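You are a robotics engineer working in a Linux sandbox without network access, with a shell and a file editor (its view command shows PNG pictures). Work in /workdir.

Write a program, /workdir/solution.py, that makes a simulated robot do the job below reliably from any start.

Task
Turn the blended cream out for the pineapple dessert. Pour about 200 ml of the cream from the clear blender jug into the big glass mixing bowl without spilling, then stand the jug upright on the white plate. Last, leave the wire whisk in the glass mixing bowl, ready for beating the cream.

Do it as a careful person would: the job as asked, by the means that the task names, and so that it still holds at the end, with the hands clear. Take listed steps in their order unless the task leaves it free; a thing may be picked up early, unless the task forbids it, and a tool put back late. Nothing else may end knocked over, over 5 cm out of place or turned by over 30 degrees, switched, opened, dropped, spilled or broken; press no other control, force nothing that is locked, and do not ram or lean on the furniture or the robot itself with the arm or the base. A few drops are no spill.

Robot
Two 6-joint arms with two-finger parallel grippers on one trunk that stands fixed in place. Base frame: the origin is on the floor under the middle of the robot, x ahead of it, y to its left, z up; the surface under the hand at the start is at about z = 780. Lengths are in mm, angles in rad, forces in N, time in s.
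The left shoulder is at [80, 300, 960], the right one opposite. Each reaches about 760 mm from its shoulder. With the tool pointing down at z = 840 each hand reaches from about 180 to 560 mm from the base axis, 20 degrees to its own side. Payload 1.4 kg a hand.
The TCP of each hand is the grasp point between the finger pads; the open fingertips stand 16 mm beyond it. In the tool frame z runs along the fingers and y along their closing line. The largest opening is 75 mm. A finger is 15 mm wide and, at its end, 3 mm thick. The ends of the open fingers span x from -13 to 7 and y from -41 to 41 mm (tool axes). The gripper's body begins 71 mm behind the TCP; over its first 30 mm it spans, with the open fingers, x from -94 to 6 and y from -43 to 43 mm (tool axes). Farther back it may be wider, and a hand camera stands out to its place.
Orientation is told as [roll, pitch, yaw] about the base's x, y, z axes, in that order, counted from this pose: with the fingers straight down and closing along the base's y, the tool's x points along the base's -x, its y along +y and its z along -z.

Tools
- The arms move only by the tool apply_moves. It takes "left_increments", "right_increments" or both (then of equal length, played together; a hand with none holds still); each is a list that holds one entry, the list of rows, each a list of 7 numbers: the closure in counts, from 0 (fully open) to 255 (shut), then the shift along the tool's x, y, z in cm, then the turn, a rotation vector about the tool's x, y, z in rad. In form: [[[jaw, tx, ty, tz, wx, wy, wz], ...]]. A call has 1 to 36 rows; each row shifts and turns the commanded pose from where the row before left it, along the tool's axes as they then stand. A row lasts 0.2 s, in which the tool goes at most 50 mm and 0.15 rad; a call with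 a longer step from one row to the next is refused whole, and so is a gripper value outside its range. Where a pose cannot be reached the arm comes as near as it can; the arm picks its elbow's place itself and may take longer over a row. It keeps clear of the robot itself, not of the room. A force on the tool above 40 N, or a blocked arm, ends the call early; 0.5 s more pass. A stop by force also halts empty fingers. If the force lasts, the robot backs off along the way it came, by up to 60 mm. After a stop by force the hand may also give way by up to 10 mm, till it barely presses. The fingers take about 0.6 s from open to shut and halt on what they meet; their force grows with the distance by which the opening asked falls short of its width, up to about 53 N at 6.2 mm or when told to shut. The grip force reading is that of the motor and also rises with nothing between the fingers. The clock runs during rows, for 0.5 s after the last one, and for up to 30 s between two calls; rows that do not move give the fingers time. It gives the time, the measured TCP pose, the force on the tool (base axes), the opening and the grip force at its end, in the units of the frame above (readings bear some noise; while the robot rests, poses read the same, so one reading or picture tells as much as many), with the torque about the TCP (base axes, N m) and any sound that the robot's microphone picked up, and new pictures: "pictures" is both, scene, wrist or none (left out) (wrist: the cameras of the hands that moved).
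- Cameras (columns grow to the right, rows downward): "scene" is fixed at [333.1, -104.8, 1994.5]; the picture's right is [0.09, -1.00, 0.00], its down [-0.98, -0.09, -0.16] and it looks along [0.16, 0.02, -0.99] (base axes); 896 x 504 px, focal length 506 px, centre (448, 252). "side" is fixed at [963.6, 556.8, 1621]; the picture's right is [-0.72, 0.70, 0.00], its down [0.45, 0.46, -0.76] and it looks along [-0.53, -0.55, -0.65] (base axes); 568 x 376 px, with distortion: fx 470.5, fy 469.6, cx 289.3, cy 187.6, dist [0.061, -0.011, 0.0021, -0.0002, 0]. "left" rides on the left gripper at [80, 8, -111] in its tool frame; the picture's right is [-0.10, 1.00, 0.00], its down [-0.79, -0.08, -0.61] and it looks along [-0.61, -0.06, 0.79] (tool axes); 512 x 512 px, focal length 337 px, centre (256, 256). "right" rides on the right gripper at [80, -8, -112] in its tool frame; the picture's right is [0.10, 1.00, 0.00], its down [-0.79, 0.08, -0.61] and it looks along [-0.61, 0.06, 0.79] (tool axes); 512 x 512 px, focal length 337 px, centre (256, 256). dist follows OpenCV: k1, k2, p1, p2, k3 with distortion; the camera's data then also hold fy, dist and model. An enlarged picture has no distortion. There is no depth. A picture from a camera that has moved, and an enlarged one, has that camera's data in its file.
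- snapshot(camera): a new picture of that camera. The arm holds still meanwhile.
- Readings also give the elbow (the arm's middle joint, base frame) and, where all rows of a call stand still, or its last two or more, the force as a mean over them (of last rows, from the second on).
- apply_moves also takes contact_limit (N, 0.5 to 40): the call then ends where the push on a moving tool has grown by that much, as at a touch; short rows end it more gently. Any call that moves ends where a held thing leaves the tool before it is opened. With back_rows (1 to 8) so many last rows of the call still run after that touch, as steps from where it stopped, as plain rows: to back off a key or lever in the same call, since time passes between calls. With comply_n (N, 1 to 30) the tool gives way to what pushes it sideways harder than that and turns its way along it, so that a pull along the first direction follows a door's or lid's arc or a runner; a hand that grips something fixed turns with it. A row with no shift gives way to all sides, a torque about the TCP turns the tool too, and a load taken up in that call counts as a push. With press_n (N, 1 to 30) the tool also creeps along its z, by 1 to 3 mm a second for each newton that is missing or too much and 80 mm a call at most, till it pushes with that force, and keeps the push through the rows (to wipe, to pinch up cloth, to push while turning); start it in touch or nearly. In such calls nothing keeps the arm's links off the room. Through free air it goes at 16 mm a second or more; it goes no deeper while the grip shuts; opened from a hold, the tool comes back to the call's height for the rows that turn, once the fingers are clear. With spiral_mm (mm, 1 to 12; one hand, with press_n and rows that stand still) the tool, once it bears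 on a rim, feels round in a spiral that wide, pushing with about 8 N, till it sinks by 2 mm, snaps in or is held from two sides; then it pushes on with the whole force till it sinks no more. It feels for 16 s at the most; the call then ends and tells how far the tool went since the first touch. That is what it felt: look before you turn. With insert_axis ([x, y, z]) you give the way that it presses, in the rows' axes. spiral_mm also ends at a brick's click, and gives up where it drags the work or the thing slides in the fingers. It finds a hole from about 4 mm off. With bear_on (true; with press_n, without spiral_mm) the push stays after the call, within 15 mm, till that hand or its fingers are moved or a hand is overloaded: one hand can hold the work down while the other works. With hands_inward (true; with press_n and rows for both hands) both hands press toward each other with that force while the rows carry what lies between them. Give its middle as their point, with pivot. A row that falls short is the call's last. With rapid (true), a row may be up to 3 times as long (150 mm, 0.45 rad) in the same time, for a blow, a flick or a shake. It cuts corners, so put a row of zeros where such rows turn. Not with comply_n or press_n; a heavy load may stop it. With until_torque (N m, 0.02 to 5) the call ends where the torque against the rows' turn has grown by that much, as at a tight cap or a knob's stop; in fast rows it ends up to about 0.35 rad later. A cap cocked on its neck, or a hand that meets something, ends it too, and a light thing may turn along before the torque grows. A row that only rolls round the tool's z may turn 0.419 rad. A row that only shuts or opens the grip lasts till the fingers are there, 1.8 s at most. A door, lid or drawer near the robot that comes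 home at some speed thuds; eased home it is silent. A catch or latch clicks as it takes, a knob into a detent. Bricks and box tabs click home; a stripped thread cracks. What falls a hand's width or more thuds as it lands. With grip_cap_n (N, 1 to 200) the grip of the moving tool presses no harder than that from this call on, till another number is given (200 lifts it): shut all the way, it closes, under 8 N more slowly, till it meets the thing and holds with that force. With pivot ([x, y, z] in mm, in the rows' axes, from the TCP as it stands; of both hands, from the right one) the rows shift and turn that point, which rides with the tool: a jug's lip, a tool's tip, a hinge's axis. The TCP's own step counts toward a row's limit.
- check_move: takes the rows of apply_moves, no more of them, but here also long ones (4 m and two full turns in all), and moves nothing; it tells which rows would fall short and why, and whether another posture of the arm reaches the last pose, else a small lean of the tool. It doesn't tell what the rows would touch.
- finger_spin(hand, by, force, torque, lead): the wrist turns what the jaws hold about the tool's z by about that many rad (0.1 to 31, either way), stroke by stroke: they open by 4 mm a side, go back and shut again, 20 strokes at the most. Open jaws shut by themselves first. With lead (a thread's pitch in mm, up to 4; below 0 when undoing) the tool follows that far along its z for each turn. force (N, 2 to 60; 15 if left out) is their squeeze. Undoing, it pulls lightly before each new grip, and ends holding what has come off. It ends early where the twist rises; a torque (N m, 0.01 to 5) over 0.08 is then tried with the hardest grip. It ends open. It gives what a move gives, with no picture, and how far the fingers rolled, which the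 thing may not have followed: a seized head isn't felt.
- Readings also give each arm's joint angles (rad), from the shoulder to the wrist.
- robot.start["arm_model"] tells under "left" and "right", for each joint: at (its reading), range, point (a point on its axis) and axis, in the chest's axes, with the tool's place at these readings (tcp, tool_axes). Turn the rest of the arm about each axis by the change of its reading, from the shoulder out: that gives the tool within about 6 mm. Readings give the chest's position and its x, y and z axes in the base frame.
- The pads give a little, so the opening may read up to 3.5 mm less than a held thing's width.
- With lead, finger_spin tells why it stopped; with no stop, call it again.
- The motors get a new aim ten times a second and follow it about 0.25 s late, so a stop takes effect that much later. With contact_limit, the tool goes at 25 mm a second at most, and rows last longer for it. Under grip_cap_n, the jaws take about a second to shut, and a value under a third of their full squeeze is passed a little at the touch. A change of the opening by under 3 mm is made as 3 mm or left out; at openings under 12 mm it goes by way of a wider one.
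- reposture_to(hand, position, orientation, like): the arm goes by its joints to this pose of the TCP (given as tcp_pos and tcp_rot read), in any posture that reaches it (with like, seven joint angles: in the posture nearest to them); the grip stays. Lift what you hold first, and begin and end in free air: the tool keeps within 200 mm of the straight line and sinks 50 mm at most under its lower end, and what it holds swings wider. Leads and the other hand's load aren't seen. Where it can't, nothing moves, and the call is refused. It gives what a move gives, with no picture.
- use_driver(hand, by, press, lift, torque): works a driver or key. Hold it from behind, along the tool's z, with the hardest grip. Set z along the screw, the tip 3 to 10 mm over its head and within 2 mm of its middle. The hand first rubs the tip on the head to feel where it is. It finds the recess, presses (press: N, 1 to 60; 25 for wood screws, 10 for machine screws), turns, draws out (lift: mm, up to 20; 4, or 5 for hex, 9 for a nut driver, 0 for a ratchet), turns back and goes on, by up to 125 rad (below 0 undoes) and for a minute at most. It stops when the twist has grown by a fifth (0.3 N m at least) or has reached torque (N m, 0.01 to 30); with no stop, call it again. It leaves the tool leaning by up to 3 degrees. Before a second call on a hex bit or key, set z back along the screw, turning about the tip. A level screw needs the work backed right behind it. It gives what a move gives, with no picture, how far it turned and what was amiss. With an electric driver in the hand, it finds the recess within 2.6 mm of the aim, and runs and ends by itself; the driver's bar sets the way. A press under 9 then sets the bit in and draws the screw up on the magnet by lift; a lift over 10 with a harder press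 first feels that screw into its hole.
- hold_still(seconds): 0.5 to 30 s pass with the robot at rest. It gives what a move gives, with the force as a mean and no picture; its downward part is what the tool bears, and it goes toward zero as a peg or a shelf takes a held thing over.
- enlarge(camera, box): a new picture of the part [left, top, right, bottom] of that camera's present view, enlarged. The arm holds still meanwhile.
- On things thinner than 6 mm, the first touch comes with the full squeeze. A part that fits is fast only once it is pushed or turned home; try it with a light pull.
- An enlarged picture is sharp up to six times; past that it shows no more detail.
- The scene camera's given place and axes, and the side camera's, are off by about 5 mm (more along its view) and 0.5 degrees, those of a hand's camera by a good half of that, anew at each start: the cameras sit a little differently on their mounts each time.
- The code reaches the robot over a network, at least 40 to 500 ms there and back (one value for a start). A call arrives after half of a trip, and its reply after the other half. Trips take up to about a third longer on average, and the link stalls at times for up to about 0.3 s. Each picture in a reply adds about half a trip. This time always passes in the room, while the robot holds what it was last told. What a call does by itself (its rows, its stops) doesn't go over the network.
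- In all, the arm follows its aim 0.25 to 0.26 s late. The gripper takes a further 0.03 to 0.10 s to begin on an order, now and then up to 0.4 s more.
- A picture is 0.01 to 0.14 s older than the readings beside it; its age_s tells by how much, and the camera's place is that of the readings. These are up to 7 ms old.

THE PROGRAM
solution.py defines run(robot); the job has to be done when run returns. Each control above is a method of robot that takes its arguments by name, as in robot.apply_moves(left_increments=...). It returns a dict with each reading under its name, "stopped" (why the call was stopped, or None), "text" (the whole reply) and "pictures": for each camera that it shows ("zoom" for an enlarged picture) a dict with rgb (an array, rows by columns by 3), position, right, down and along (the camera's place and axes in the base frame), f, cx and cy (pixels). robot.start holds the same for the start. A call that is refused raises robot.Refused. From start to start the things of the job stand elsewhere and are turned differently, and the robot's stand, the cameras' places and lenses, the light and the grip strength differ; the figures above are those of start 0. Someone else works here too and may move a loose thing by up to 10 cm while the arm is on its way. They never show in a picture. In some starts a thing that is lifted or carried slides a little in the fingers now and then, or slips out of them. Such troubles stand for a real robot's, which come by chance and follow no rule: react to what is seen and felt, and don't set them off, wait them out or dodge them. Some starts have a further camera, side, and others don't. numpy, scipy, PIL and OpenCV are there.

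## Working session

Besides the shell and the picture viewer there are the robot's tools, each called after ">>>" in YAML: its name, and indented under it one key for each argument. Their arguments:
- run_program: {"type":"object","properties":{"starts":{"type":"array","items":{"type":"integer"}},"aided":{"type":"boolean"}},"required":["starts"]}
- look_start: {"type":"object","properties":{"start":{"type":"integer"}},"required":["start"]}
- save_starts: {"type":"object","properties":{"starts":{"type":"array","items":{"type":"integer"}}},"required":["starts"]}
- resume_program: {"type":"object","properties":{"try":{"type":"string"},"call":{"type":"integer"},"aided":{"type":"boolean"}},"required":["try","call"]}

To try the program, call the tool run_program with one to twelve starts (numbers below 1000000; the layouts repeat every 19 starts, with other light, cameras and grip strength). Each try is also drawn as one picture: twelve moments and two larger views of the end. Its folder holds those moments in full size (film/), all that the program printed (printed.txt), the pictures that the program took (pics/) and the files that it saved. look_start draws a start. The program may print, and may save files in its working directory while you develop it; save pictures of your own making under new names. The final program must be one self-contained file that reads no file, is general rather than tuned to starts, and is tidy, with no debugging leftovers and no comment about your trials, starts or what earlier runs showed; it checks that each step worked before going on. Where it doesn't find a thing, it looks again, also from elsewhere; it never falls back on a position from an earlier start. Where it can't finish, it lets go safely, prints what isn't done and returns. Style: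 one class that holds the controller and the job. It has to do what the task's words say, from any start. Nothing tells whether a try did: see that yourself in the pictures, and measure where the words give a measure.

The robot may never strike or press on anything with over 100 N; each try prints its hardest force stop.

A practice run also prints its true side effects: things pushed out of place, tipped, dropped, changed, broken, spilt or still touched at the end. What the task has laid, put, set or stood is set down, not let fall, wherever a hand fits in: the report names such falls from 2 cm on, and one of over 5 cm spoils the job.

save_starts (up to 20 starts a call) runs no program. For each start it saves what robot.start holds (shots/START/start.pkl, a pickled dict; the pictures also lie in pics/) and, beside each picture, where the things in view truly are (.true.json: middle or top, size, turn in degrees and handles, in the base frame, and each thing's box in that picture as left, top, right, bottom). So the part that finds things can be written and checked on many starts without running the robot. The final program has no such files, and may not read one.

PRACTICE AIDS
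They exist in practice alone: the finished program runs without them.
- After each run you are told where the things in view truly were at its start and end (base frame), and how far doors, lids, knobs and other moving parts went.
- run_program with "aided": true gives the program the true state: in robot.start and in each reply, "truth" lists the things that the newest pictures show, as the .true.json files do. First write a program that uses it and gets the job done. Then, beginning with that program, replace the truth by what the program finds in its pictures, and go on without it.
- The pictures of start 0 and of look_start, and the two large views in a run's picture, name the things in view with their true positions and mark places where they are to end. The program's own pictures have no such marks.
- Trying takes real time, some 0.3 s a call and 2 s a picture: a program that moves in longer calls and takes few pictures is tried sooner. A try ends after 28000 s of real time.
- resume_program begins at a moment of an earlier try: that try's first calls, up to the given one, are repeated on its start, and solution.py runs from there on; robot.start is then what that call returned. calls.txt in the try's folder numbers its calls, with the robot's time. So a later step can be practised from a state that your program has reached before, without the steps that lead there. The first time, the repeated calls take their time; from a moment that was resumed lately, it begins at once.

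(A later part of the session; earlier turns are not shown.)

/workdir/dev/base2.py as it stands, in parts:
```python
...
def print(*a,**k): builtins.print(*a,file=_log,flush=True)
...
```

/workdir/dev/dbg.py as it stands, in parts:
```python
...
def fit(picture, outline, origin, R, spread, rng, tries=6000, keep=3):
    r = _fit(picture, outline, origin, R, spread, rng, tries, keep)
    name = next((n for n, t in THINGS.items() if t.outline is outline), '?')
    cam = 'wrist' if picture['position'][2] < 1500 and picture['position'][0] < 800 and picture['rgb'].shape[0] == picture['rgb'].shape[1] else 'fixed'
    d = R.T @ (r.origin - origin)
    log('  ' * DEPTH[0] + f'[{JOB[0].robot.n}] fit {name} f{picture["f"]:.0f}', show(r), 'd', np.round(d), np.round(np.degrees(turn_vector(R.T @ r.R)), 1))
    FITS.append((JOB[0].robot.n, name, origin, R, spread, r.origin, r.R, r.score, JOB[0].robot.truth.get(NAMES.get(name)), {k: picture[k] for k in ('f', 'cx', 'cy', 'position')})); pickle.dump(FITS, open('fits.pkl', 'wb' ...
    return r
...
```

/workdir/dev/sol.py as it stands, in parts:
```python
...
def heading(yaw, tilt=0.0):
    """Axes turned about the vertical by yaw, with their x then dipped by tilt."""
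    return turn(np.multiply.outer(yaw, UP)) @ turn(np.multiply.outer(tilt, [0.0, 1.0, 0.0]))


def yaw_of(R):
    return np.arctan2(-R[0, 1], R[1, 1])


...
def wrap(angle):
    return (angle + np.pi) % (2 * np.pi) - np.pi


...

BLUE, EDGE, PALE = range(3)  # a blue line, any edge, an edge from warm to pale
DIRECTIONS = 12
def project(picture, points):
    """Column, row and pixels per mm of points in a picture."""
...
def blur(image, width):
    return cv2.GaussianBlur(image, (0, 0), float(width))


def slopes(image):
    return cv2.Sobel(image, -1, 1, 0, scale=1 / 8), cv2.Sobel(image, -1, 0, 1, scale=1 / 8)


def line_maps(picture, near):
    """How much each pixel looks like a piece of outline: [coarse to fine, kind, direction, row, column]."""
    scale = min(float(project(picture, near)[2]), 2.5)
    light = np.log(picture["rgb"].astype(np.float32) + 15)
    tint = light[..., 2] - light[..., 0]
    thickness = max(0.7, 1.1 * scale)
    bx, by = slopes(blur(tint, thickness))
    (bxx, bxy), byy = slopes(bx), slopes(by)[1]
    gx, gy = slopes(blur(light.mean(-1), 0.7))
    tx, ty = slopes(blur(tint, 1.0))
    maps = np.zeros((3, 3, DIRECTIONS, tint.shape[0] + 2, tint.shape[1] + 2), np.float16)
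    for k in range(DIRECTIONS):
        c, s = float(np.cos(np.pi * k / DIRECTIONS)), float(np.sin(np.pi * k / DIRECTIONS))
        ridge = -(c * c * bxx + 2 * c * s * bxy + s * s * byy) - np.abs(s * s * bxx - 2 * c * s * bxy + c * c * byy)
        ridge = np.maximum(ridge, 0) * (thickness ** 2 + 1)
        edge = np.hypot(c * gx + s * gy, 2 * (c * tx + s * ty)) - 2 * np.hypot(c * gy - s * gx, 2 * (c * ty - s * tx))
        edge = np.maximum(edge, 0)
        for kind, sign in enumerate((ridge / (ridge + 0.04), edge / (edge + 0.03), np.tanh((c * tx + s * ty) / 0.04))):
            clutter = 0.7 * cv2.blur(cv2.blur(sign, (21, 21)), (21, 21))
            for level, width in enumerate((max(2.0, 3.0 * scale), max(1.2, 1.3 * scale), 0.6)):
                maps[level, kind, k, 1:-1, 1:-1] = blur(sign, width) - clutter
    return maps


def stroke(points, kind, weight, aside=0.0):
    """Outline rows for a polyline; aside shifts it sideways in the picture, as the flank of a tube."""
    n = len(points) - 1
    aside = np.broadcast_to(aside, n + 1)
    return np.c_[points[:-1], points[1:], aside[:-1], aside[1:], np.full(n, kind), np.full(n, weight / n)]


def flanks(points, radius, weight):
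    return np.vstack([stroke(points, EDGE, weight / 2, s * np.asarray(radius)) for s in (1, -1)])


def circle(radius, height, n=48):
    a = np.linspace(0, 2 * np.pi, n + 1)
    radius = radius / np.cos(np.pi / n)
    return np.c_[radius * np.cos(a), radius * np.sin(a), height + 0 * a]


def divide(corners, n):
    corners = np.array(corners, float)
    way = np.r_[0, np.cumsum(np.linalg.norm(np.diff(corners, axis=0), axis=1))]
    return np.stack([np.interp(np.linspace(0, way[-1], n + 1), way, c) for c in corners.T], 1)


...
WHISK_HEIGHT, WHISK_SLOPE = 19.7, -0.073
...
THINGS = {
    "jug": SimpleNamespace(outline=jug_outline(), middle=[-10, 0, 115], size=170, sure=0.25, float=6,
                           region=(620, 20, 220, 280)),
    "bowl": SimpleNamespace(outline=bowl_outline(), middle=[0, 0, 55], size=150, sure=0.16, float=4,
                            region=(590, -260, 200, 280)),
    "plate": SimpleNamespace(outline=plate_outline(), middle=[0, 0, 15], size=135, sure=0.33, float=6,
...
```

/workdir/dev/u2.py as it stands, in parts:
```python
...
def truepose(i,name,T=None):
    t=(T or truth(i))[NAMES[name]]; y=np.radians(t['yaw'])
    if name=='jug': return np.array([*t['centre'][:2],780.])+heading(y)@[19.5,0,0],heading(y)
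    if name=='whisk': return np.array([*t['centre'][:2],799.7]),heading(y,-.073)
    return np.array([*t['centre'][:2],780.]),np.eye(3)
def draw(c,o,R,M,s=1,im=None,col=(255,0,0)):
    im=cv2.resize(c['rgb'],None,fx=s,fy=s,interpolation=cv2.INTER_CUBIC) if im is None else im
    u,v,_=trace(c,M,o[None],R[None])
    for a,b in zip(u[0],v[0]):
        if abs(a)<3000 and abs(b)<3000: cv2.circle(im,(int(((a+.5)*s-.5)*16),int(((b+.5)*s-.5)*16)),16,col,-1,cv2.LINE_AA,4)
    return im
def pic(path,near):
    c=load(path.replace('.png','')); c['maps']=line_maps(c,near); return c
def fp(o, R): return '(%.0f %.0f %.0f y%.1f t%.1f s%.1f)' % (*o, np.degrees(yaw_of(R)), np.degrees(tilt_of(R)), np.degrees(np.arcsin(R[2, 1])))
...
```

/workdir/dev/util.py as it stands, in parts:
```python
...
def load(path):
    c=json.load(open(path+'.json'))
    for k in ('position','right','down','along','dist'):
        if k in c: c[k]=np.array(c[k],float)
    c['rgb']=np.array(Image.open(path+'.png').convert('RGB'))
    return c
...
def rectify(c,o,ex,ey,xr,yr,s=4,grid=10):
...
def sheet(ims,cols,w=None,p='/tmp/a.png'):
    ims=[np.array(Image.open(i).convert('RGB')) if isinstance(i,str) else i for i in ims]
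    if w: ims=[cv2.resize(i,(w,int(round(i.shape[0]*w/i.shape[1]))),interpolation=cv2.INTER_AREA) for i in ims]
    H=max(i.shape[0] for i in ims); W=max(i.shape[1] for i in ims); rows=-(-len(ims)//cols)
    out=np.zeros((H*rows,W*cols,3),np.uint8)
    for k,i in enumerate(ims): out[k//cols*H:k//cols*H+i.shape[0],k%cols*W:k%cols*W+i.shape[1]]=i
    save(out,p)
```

View /tmp/a.png

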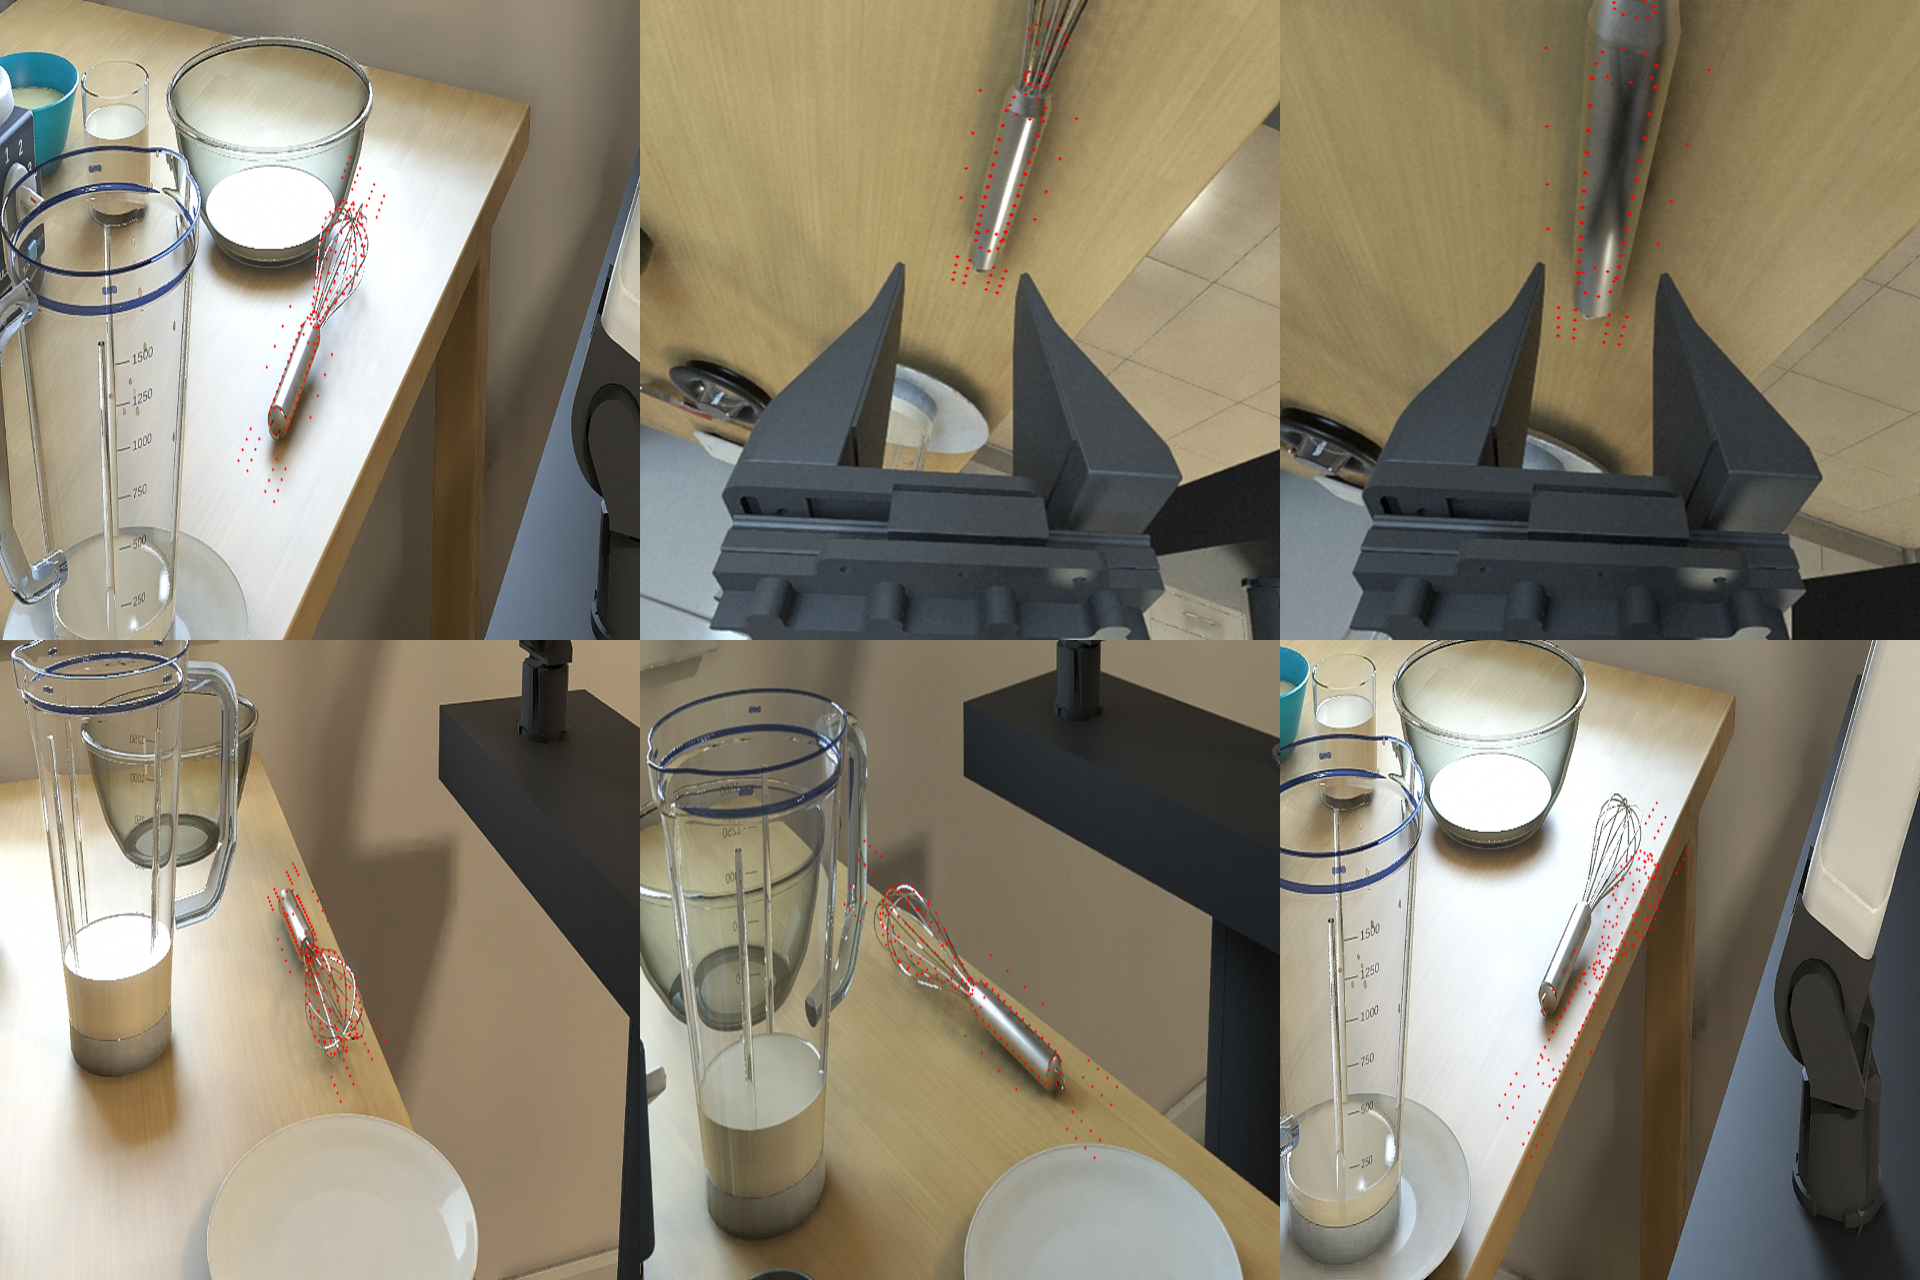

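```bash
cd /workdir/dev; cat > v.py <<'E'
exec(open('u2.py').read())
rows=pickle.load(open('whiskfits.pkl','rb'))
for r,f,p in rows:
    if r in('029_start0','029_start7','029_start9'): print(r,f[0],round(f[9]['f']),np.round(f[9]['position']),fp(f[5],f[6]),round(f[7],3),f[8]['centre'],f[8]['yaw'],f[8]['tilt'])
ims=[]
for run,n in (('029_start0',28),('029_start9',28),('029_start10',101),('029_start2',30)):
    f,p=[(f,p) for r,f,p in rows if r==run and f[0]==n][0]
    c=load(p[:-4]); o,R=f[5],f[6]; v=c['position']-o; ey=np.cross(v,R[:,0]); ey/=np.linalg.norm(ey)
    ims.append(rectify(c,o,R[:,0],ey,(-170,160),(-35,35),s=4.5))
sheet(ims,1)
E
python v.py
```

```text
029_start0 27 337 [ 155. -244. 1190.] (361 -49 811 y-93.2 t-2.6 s1.3) 0.434 [372.0, -78.0, 807.0] -91.0 0
029_start0 28 1575 [ 333. -105. 1994.] (365 -81 799 y-90.5 t-4.3 s-0.1) 0.417 [372.0, -78.0, 807.0] -91.0 0
029_start0 79 1575 [ 333. -105. 1994.] (365 -78 800 y-90.3 t-4.1 s-0.1) 0.416 [372.0, -78.0, 807.0] -91.0 0
029_start0 82 337 [ 374. -124.  991.] (359 -63 789 y-91.6 t-6.9 s1.2) 0.277 [372.0, -78.0, 807.0] -91.0 0
029_start0 84 337 [370. -93. 918.] (359 -56 790 y-92.4 t-3.9 s-0.1) 0.275 [372.0, -78.0, 807.0] -91.0 0
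029_start0 94 1467 [ 333. -105. 1994.] (578 -394 914 y123.5 t27.2 s-5.9) 0.183 [584.0, -383.0, 912.0] 122.0 29
029_start0 104 1528 [ 333. -105. 1994.] (604 -402 864 y124.2 t16.0 s-5.0) 0.403 [606.0, -392.0, 871.0] 121.0 29
029_start7 27 337 [ 155. -245. 1190.] (339 320 797 y-109.4 t-5.1 s-3.0) 0.466 [445.0, -45.0, 807.0] 83.0 0
029_start7 28 1358 [ 242. 1147. 1473.] (379 264 800 y-92.8 t-4.2 s0.1) 0.215 [445.0, -45.0, 807.0] 83.0 0
029_start7 29 1006 [ 242. 1147. 1473.] (409 -38 799 y94.1 t-4.2 s0.0) 0.374 [445.0, -45.0, 807.0] 83.0 0
029_start7 30 1808 [ 242. 1147. 1473.] (451 -34 799 y84.1 t-4.2 s0.2) 0.308 [445.0, -45.0, 807.0] 83.0 0
029_start7 51 1808 [ 242. 1147. 1473.] (451 -35 799 y84.1 t-4.3 s0.3) 0.319 [445.0, -45.0, 807.0] 83.0 0
029_start7 72 1808 [ 242. 1147. 1473.] (451 -35 799 y84.1 t-4.1 s0.4) 0.326 [445.0, -45.0, 807.0] 83.0 0
029_start7 93 1808 [ 242. 1147. 1473.] (451 -34 800 y84.1 t-4.2 s0.2) 0.32 [445.0, -45.0, 807.0] 83.0 0
029_start7 161 1808 [ 242. 1147. 1473.] (451 -35 799 y84.1 t-4.3 s0.3) 0.314 [445.0, -45.0, 807.0] 83.0 0
029_start7 187 1808 [ 242. 1147. 1473.] (451 -34 800 y84.1 t-4.2 s-0.0) 0.309 [445.0, -45.0, 807.0] 83.0 0
029_start7 190 337 [ 434. -275.  990.] (444 -35 785 y83.3 t-6.9 s5.0) 0.403 [445.0, -45.0, 807.0] 83.0 0
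029_start7 192 337 [ 427. -258.  910.] (447 -31 789 y82.8 t-4.4 s0.4) 0.401 [445.0, -45.0, 807.0] 83.0 0
029_start7 201 2090 [ 242. 1147. 1473.] (633 -292 915 y100.6 t26.5 s-33.4) 0.246 [614.0, -286.0, 931.0] 77.0 47
029_start7 211 2115 [ 242. 1147. 1473.] (636 -300 866 y98.9 t27.2 s-29.5) 0.34 [634.0, -303.0, 870.0] 87.0 66
029_start9 27 337 [ 155. -245. 1189.] (464 27 803 y-106.6 t-7.5 s-1.6) 0.473 [483.0, 53.0, 807.0] -106.0 0
029_start9 28 1318 [ 695.  876. 1278.] (478 34 799 y-104.9 t-4.2 s-0.2) 0.41 [483.0, 53.0, 807.0] -106.0 0
029_start9 92 1305 [ 695.  876. 1278.] (477 32 799 y-105.0 t-4.4 s-0.1) 0.402 [483.0, 53.0, 807.0] -106.0 0
029_start9 118 1312 [ 695.  876. 1278.] (474 34 800 y-102.5 t-4.6 s0.2) 0.278 [483.0, 53.0, 807.0] -106.0 0
029_start9 121 337 [ 154. -245. 1189.] (466 32 801 y-106.3 t-7.1 s3.7) 0.489 [483.0, 53.0, 807.0] -106.0 0
029_start9 122 1312 [ 695.  876. 1278.] (474 34 800 y-102.4 t-4.2 s-0.1) 0.279 [483.0, 53.0, 807.0] -106.0 0
029_start9 125 337 [433. -46. 951.] (487 67 783 y-104.3 t-3.8 s0.9) 0.332 [483.0, 53.0, 807.0] -106.0 0
029_start9 127 337 [460.  11. 880.] (487 67 789 y-104.1 t-3.4 s0.1) 0.313 [483.0, 53.0, 807.0] -106.0 0
029_start9 137 1706 [ 695.  876. 1278.] (608 -405 916 y107.6 t21.1 s-27.9) 0.356 [609.0, -390.0, 913.0] 97.0 39
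029_start9 147 1738 [ 695.  876. 1278.] (618 -430 869 y108.0 t27.7 s-22.2) 0.46 [617.0, -395.0, 868.0] 93.0 53
```

View /tmp/a.png

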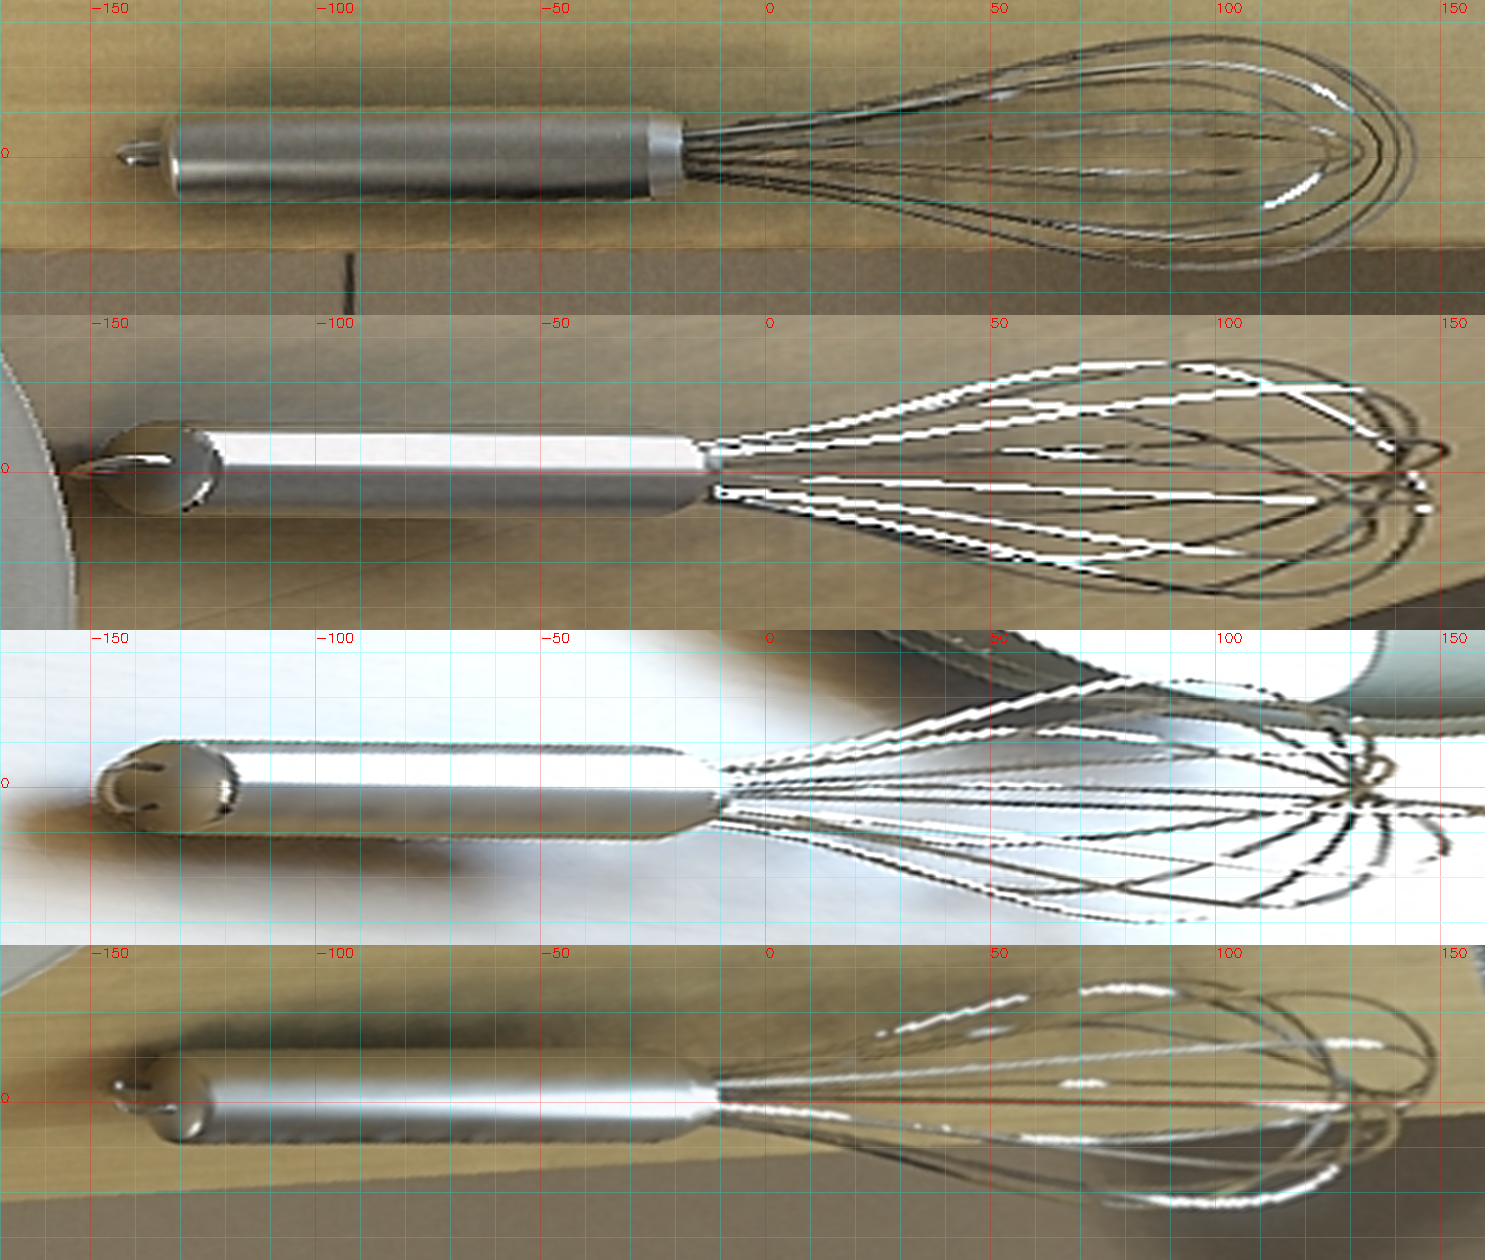

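```bash
cd /workdir/dev; cp sol.py sol_029.py; cp job.py job_029.py; python - <<'E'
s=open('sol.py').read()
s=s.replace('BLUE, EDGE, PALE = range(3)  # a blue line, any edge, an edge from warm to pale','BLUE, EDGE, PALE, WIRE = range(4)  # a blue line, any edge, an edge from warm to pale, a thin line')
old=s[s.index('    thickness = max(0.7, 1.1 * scale)'):s.index('            clutter = 0.7')]
new='''    thickness = max(0.7, 1.1 * scale)
    grey, hue = slopes(blur(light.mean(-1), 0.7)), slopes(blur(tint, 1.0))
    blue, thin = curvatures(blur(tint, thickness)), curvatures(blur(light.mean(-1), 0.7 * thickness))
    steep = np.hypot(*slopes(blur(light.mean(-1), 1.5 * thickness)))
    maps = np.zeros((3, 4, DIRECTIONS, tint.shape[0] + 2, tint.shape[1] + 2), np.float16)
    for k in range(DIRECTIONS):
        c, s = float(np.cos(np.pi * k / DIRECTIONS)), float(np.sin(np.pi * k / DIRECTIONS))
        across, along = (np.array(w, np.float32) for w in ([c * c, 2 * c * s, s * s], [s * s, -2 * c * s, c * c]))
        ridge = np.maximum(-(blue @ across) - np.abs(blue @ along), 0) * (thickness ** 2 + 1)
        wire = np.maximum((np.abs(thin @ across) - 2 * np.abs(thin @ along)) * (thickness + 0.5) - 1.3 * steep, 0)
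        warming = c * hue[0] + s * hue[1]
        edge = np.maximum(np.hypot(c * grey[0] + s * grey[1], 2 * warming)
                          - 2 * np.hypot(c * grey[1] - s * grey[0], 2 * (c * hue[1] - s * hue[0])), 0)
        signs = ridge / (ridge + 0.04), edge / (edge + 0.03), np.tanh(warming / 0.04), wire / (wire + 0.02)
        for kind, sign in enumerate(signs):
'''
s=s.replace(old,new)
s=s.replace('''def line_maps(''','''def curvatures(image):
    dx, dy = slopes(image)
    return np.stack([*slopes(dx), slopes(dy)[1]], -1)


def line_maps(''')
open('sol.py','w').write(s)
E
cat > v.py <<'E'
exec(open('u2.py').read())
rows=pickle.load(open('whiskfits.pkl','rb'))
ims=[]
for run,n in (('029_start7',27),('029_start10',83),('029_start2',159)):
    f,p=[(f,p) for r,f,p in rows if r==run and f[0]==n][0]
    t=time.time(); c=pic(p,f[2]); print(time.time()-t)
    for k in (EDGE,WIRE):
        m=c['maps'][2,k].astype(np.float32).max(0)[1:-1,1:-1]; im=np.repeat((np.clip(m/.7,0,1)*255).astype(np.uint8)[...,None],3,2)
        ims.append(im[:400,150:700] if im.shape[1]>600 else im[:400])
sheet(ims,2)
E
python v.py
```

```text
0.3406963348388672
0.7721123695373535
0.5289008617401123
```

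View /tmp/a.png

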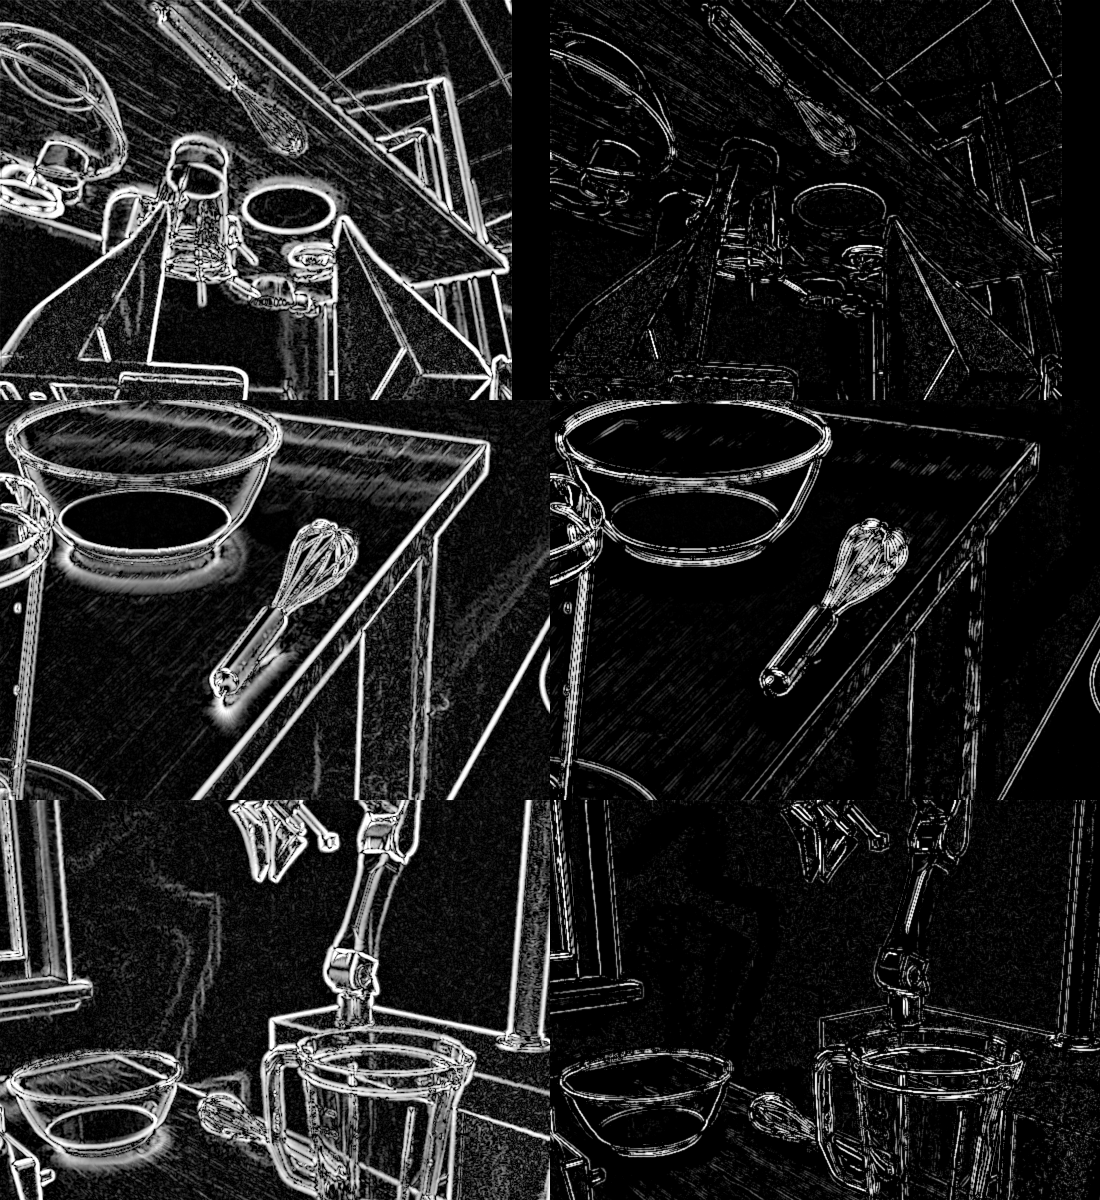

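```bash
cd /workdir/dev; cat > wb.py <<'E'
exec(open('u2.py').read())
import os
rows=pickle.load(open('whiskfits.pkl','rb'))
def wo(kind,ww=0.1,hw=0.2,pw=0.07,bw=0.08,ew=0.03):
    x = np.array([-14, 15, 40, 60, 78, 92, 104, 115, 124, 131, 137])
    r = np.array([4.5, 9.5, 15.7, 21, 24.7, 26, 25.2, 22.3, 18, 12, 3])
    wires = [stroke(np.c_[x, r * np.cos(a), r * np.sin(a)], kind, ww) for a in np.arange(10) * np.pi / 5]
    ends = [stroke(circle(9, end, 8)[:, [2, 0, 1]], EDGE, ew) for end in (-133, -21)]
    grip = divide([(-132, 0, 0), (-24, 0, 0)], 10)
    steel = [flanks(grip, 9.8, hw), stroke(grip, PALE, pw, 9.8), stroke(grip[::-1], PALE, pw, 9.8)]
    bare = [flanks(divide([(a, 0, 0), (b, 0, 0)], 4), aside, -bw) for a, b, aside in
            ((-200, -155, 10), (-200, -155, 20), (-110, -10, 26), (160, 205, 10), (160, 205, 24))]
    return np.vstack(wires + ends + steel + bare)
VAR=dict(old=THINGS['whisk'].outline,w1=wo(WIRE),w2=wo(WIRE,0.15,0.15,0.05))
cases=[]; seen=set()
for r,f,p in rows:
    key=(r,round(f[9]['f']/20),tuple(np.round(f[9]['position']/10)),f[0]//60)
    if key in seen or f[8]['centre'][2]>820 or (f[9]['f']<340 and f[4][0]<100): continue
    seen.add(key); t=f[8]
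    cases.append((r[4:]+':%d'%f[0],p,*truepose(0,'whisk',{'whisk':t})))
for i in range(0,39,2):
    cases.append(('shot%d'%i,f'../shots/{i}/pics/000_scene.png',*truepose(i,'whisk')))
if __name__=='__main__':
  part=int(sys.argv[1])
  for name,p,o,R in cases[part::2]:
    centre=np.array([460,-20,799.7]); c=pic(p,centre); hand=c['f']<340
    u,v,_=project(c,o)
    if not(0<u<c['rgb'].shape[1] and 0<v<c['rgb'].shape[0]): continue
    out=f'{name:14s} f{c["f"]:4.0f}'
    for k,M in VAR.items():
        doubt=[10,.05,.05] if hand else [5,.008,.008]
        t=fit(c,M,o,R,[25,25,*doubt,.1] if hand else [8,8,*doubt,.04],rng,4000,2)
        g=fit(c,M,centre,heading(0,WHISK_SLOPE),[170,280,*doubt,np.pi],rng,40000,6)
        ok=np.linalg.norm((g.origin-o)[:2])<(70 if hand else 45) and abs(wrap(yaw_of(g.R)-yaw_of(R)))<.3
        out+=f' | {k} {t.score:.2f} {g.score:.2f} '+('ok ' if ok else 'BAD')
    print(out,flush=True)
E
(OMP_NUM_THREADS=1 python wb.py 0 > /tmp/w0.txt 2>&1 &  OMP_NUM_THREADS=1 python wb.py 1 > /tmp/w1.txt 2>&1; wait); cat /tmp/w0.txt /tmp/w1.txt | sort
```

```text
shot0          f 506 | old 0.38 0.38 BAD | w1 0.31 0.31 ok  | w2 0.32 0.31 ok 
shot10         f 692 | old 0.22 0.32 BAD | w1 0.20 0.22 BAD | w2 0.25 0.25 ok 
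shot12         f 574 | old 0.26 0.32 BAD | w1 0.23 0.29 BAD | w2 0.25 0.31 BAD
shot14         f 580 | old 0.43 0.43 ok  | w1 0.31 0.31 ok  | w2 0.27 0.30 ok 
shot16         f 646 | old 0.31 0.40 BAD | w1 0.29 0.30 BAD | w2 0.33 0.35 BAD
shot18         f 590 | old 0.38 0.46 BAD | w1 0.26 0.35 BAD | w2 0.25 0.35 BAD
shot2          f 652 | old 0.37 0.37 ok  | w1 0.28 0.29 ok  | w2 0.30 0.31 ok 
shot20         f 571 | old 0.38 0.43 BAD | w1 0.30 0.34 BAD | w2 0.32 0.34 ok 
shot22         f 692 | old 0.20 0.37 BAD | w1 0.17 0.24 BAD | w2 0.19 0.24 BAD
shot24         f 645 | old 0.41 0.41 ok  | w1 0.33 0.33 ok  | w2 0.35 0.36 ok 
shot26         f 589 | old 0.34 0.36 ok  | w1 0.28 0.31 ok  | w2 0.31 0.34 ok 
shot28         f 572 | old 0.21 0.30 BAD | w1 0.15 0.21 BAD | w2 0.19 0.23 BAD
shot30         f 570 | old 0.41 0.44 ok  | w1 0.31 0.33 ok  | w2 0.32 0.32 ok 
shot32         f 677 | old 0.41 0.42 ok  | w1 0.32 0.33 ok  | w2 0.37 0.37 ok 
shot34         f 614 | old 0.38 0.42 BAD | w1 0.31 0.34 BAD | w2 0.32 0.35 ok 
shot36         f 692 | old 0.31 0.42 BAD | w1 0.25 0.31 BAD | w2 0.29 0.33 ok 
shot38         f 668 | old 0.31 0.40 BAD | w1 0.25 0.27 BAD | w2 0.27 0.30 BAD
shot4          f 575 | old 0.39 0.39 ok  | w1 0.31 0.31 ok  | w2 0.32 0.31 ok 
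shot6          f 659 | old 0.39 0.40 ok  | w1 0.33 0.33 ok  | w2 0.36 0.37 ok 
shot8          f 638 | old 0.34 0.48 BAD | w1 0.29 0.35 BAD | w2 0.33 0.37 BAD
start0:27      f 337 | old 0.43 0.43 ok  | w1 0.31 0.31 ok  | w2 0.36 0.35 ok 
start0:28      f1575 | old 0.42 0.42 ok  | w1 0.42 0.44 ok  | w2 0.52 0.52 ok 
start0:79      f1575 | old 0.41 0.41 ok  | w1 0.40 0.44 ok  | w2 0.53 0.54 ok 
start10:100    f 642 | old 0.33 0.33 ok  | w1 0.31 0.32 ok  | w2 0.35 0.35 ok 
start10:101    f1928 | old 0.25 0.26 ok  | w1 0.25 0.26 ok  | w2 0.34 0.35 ok 
start10:27     f 337 | old 0.42 0.43 ok  | w1 0.38 0.38 ok  | w2 0.44 0.44 ok 
start10:28     f1917 | old 0.31 0.34 BAD | w1 0.36 0.38 ok  | w2 0.48 0.51 ok 
start10:83     f1818 | old 0.31 0.35 BAD | w1 0.36 0.37 ok  | w2 0.47 0.48 ok 
start10:96     f 337 | old 0.40 0.41 ok  | w1 0.28 0.29 ok  | w2 0.31 0.32 ok 
start10:97     f1896 | old 0.25 0.25 ok  | w1 0.27 0.29 ok  | w2 0.37 0.37 ok 
start10:98     f1077 | old 0.25 0.29 ok  | w1 0.26 0.28 ok  | w2 0.33 0.36 ok 
start10:99     f2167 | old 0.25 0.27 ok  | w1 0.28 0.29 ok  | w2 0.37 0.40 ok 
start1:105     f1133 | old 0.22 0.27 BAD | w1 0.24 0.24 ok  | w2 0.31 0.32 ok 
start1:120     f 817 | old 0.23 0.28 BAD | w1 0.19 0.22 ok  | w2 0.24 0.28 BAD
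start1:121     f 687 | old 0.26 0.30 BAD | w1 0.21 0.23 ok  | w2 0.21 0.23 ok 
start1:122     f1630 | old 0.23 0.28 BAD | w1 0.23 0.23 BAD | w2 0.29 0.30 ok 
start1:123     f 648 | old 0.42 0.43 ok  | w1 0.40 0.41 ok  | w2 0.45 0.46 ok 
start1:124     f1297 | old 0.24 0.27 ok  | w1 0.23 0.26 ok  | w2 0.28 0.30 ok 
start1:127     f 337 | old 0.26 0.26 BAD | w1 0.27 0.26 ok  | w2 0.35 0.35 ok 
start1:128     f 962 | old 0.24 0.27 ok  | w1 0.21 0.24 ok  | w2 0.28 0.29 BAD
start1:131     f 337 | old 0.45 0.46 ok  | w1 0.40 0.41 ok  | w2 0.47 0.48 ok 
start1:132     f1281 | old 0.25 0.28 BAD | w1 0.25 0.27 ok  | w2 0.32 0.31 ok 
start1:135     f 337 | old 0.39 0.40 BAD | w1 0.33 0.35 ok  | w2 0.38 0.38 ok 
start1:136     f1343 | old 0.23 0.27 BAD | w1 0.23 0.27 ok  | w2 0.28 0.34 ok 
start1:27      f 337 | old 0.44 0.44 ok  | w1 0.38 0.38 ok  | w2 0.42 0.43 ok 
start1:28      f1286 | old 0.23 0.29 BAD | w1 0.24 0.28 ok  | w2 0.28 0.34 ok 
start1:29      f 687 | old 0.26 0.29 BAD | w1 0.21 0.23 BAD | w2 0.22 0.23 ok 
start1:30      f1466 | old 0.24 0.28 BAD | w1 0.22 0.24 BAD | w2 0.26 0.30 ok 
start1:31      f 648 | old 0.42 0.42 ok  | w1 0.39 0.40 ok  | w2 0.44 0.45 ok 
start1:32      f1292 | old 0.23 0.27 ok  | w1 0.24 0.27 ok  | w2 0.28 0.33 ok 
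start1:35      f 337 | old 0.24 0.29 BAD | w1 0.25 0.25 ok  | w2 0.31 0.31 ok 
start1:36      f 935 | old 0.25 0.27 BAD | w1 0.20 0.24 ok  | w2 0.25 0.27 ok 
start1:39      f 337 | old 0.44 0.45 ok  | w1 0.41 0.42 ok  | w2 0.48 0.48 ok 
start1:43      f 337 | old 0.38 0.41 ok  | w1 0.34 0.36 ok  | w2 0.35 0.40 ok 
start1:44      f1343 | old 0.24 0.24 BAD | w1 0.25 0.26 ok  | w2 0.31 0.34 ok 
start1:50      f 337 | old 0.45 0.45 ok  | w1 0.37 0.37 ok  | w2 0.42 0.43 ok 
start1:51      f 796 | old 0.23 0.26 ok  | w1 0.21 0.26 ok  | w2 0.27 0.28 ok 
start1:53      f1639 | old 0.22 0.27 BAD | w1 0.20 0.23 BAD | w2 0.28 0.27 BAD
start1:59      f 918 | old 0.25 0.26 BAD | w1 0.22 0.24 ok  | w2 0.29 0.29 ok 
start1:62      f 337 | old 0.45 0.45 ok  | w1 0.38 0.39 ok  | w2 0.45 0.46 ok 
start1:63      f1281 | old 0.23 0.29 BAD | w1 0.25 0.27 ok  | w2 0.31 0.34 ok 
start1:66      f 337 | old 0.37 0.40 BAD | w1 0.35 0.37 ok  | w2 0.44 0.44 ok 
start1:67      f1343 | old 0.24 0.24 BAD | w1 0.24 0.26 ok  | w2 0.28 0.30 ok 
start1:73      f 337 | old 0.46 0.45 ok  | w1 0.40 0.40 ok  | w2 0.45 0.45 ok 
start1:75      f 687 | old 0.26 0.30 BAD | w1 0.21 0.23 ok  | w2 0.20 0.23 ok 
start1:76      f1622 | old 0.23 0.25 ok  | w1 0.22 0.23 ok  | w2 0.29 0.31 BAD
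start1:77      f 648 | old 0.44 0.45 ok  | w1 0.39 0.41 ok  | w2 0.45 0.45 ok 
start1:78      f1292 | old 0.24 0.27 BAD | w1 0.24 0.27 ok  | w2 0.29 0.33 ok 
start1:81      f 337 | old 0.23 0.28 BAD | w1 0.26 0.25 ok  | w2 0.33 0.34 ok 
start1:82      f1040 | old 0.24 0.28 BAD | w1 0.23 0.24 ok  | w2 0.27 0.28 ok 
start1:90      f1320 | old 0.22 0.28 BAD | w1 0.23 0.27 ok  | w2 0.25 0.33 ok 
start2:124     f1588 | old 0.26 0.27 ok  | w1 0.23 0.25 ok  | w2 0.29 0.30 ok 
start2:127     f 337 | old 0.42 0.43 ok  | w1 0.37 0.39 ok  | w2 0.43 0.44 ok 
start2:128     f1326 | old 0.28 0.27 ok  | w1 0.24 0.23 ok  | w2 0.29 0.30 ok 
start2:154     f1289 | old 0.23 0.28 BAD | w1 0.25 0.27 ok  | w2 0.37 0.38 ok 
start2:159     f 703 | old 0.25 0.32 BAD | w1 0.23 0.25 ok  | w2 0.27 0.32 ok 
start2:160     f1468 | old 0.21 0.28 BAD | w1 0.27 0.28 ok  | w2 0.35 0.39 ok 
start2:174     f1474 | old 0.25 0.28 BAD | w1 0.29 0.28 ok  | w2 0.40 0.41 ok 
start2:181     f1481 | old 0.25 0.30 BAD | w1 0.28 0.28 ok  | w2 0.39 0.40 ok 
start2:27      f 337 | old 0.44 0.45 ok  | w1 0.38 0.38 ok  | w2 0.43 0.42 ok 
start2:28      f1331 | old 0.29 0.28 ok  | w1 0.30 0.31 ok  | w2 0.39 0.40 ok 
start2:29      f 703 | old 0.36 0.36 ok  | w1 0.32 0.33 ok  | w2 0.36 0.37 ok 
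start2:56      f1310 | old 0.24 0.25 ok  | w1 0.22 0.24 ok  | w2 0.26 0.31 ok 
start2:60      f1326 | old 0.25 0.25 ok  | w1 0.21 0.23 ok  | w2 0.28 0.27 ok 
start2:61      f 703 | old 0.26 0.38 BAD | w1 0.22 0.25 BAD | w2 0.27 0.27 ok 
start2:62      f1573 | old 0.25 0.37 BAD | w1 0.22 0.24 ok  | w2 0.26 0.29 ok 
start7:161     f1808 | old 0.31 0.32 BAD | w1 0.34 0.35 ok  | w2 0.42 0.44 ok 
start7:187     f1808 | old 0.31 0.32 ok  | w1 0.34 0.35 ok  | w2 0.43 0.44 ok 
start7:27      f 337 | old 0.43 0.47 BAD | w1 0.36 0.36 ok  | w2 0.38 0.37 ok 
start7:28      f1358 | old 0.31 0.36 BAD | w1 0.33 0.33 ok  | w2 0.41 0.42 ok 
start7:29      f1006 | old 0.30 0.37 BAD | w1 0.29 0.28 ok  | w2 0.35 0.34 ok 
start7:30      f1808 | old 0.32 0.31 BAD | w1 0.33 0.35 ok  | w2 0.43 0.43 ok 
start7:72      f1808 | old 0.32 0.33 BAD | w1 0.35 0.34 ok  | w2 0.44 0.43 ok 
start9:118     f1312 | old 0.27 0.23 BAD | w1 0.27 0.29 BAD | w2 0.31 0.30 ok 
start9:121     f 337 | old 0.49 0.49 ok  | w1 0.34 0.35 ok  | w2 0.35 0.35 ok 
start9:122     f1312 | old 0.27 0.35 BAD | w1 0.24 0.25 ok  | w2 0.30 0.30 ok 
start9:27      f 337 | old 0.47 0.48 ok  | w1 0.36 0.36 ok  | w2 0.38 0.39 ok 
start9:28      f1318 | old 0.40 0.43 ok  | w1 0.37 0.40 ok  | w2 0.45 0.45 ok 
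start9:92      f1305 | old 0.37 0.42 ok  | w1 0.37 0.40 BAD | w2 0.43 0.47 BAD
```

```bash
cd /workdir/dev; cat > v.py <<'E'
exec(open('wb.py').read().split("if __name__")[0])
M=VAR['w2']; ims=[]
for run,n in (('029_start0',82),('029_start0',84),('029_start7',190),('029_start7',192),('029_start9',125),('029_start9',127),('029_start10',104),('029_start10',106),('029_start10',86),('029_start2',163)):
    f,p=[(f,p) for r,f,p in rows if r==run and f[0]==n][0]
    c=pic(p,f[2]); out=f'{run} {n} '
    for z,dz in ((805,12),(795,2),(805,2)):
        g=fit(c,M,np.r_[f[2][:2],z],f[3],[18,18,dz,.04,.04,.07],rng,12000); out+=' | '+fp(g.origin,g.R)+' %.2f'%g.score
    print(out); ims.append(draw(c,g.origin,g.R,M)[:330,80:460])
sheet(ims[:8],4)
E
python v.py
```

```text
029_start0 82  | (359 -55 785 y-91.6 t-7.8 s0.4) 0.16 | (359 -56 792 y-92.3 t-7.7 s0.1) 0.16 | (359 -59 801 y-92.5 t-7.6 s-0.0) 0.14
029_start0 84  | (359 -48 790 y-92.4 t-6.8 s-0.8) 0.16 | (359 -49 792 y-92.1 t-7.5 s0.2) 0.16 | (361 -53 800 y-91.6 t-9.4 s-0.2) 0.14
029_start7 190  | (447 -24 785 y82.3 t-2.7 s0.9) 0.36 | (446 -39 793 y82.1 t-3.4 s-4.9) 0.35 | (445 -50 801 y82.3 t-2.3 s-5.0) 0.29
029_start7 192  | (449 -20 784 y81.8 t-4.0 s0.8) 0.34 | (447 -35 793 y82.6 t-3.0 s0.9) 0.30 | (447 -30 799 y83.2 t-6.7 s-0.4) 0.27
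029_start9 125  | (487 66 785 y-103.9 t-5.0 s0.4) 0.20 | (481 54 793 y-105.0 t-5.5 s-1.1) 0.18 | (480 50 802 y-105.0 t-7.1 s-0.7) 0.17
029_start9 127  | (488 72 789 y-104.7 t-4.3 s-0.0) 0.21 | (486 70 792 y-105.1 t-5.4 s0.2) 0.20 | (483 66 800 y-106.1 t-8.1 s-2.2) 0.19
029_start10 104  | (444 5 780 y-88.0 t-5.6 s0.0) 0.21 | (443 3 790 y-87.9 t-9.4 s-0.5) 0.18 | (443 -6 800 y-87.8 t-9.6 s0.9) 0.16
029_start10 106  | (442 13 784 y-88.2 t-3.6 s-0.3) 0.15 | (440 22 791 y-89.6 t-8.7 s-0.6) 0.14 | (437 7 802 y-89.5 t-10.0 s-2.1) 0.13
029_start10 86  | (375 51 815 y-93.5 t-3.2 s0.7) 0.08 | (378 24 792 y-94.4 t-7.2 s0.1) 0.07 | (376 56 805 y-93.7 t-3.6 s0.6) 0.07
029_start2 163  | (377 -158 811 y-126.7 t-3.0 s-0.5) 0.03 | (379 -167 794 y-130.8 t-4.6 s-0.7) 0.02 | (378 -166 806 y-131.3 t-3.5 s0.3) 0.02
```

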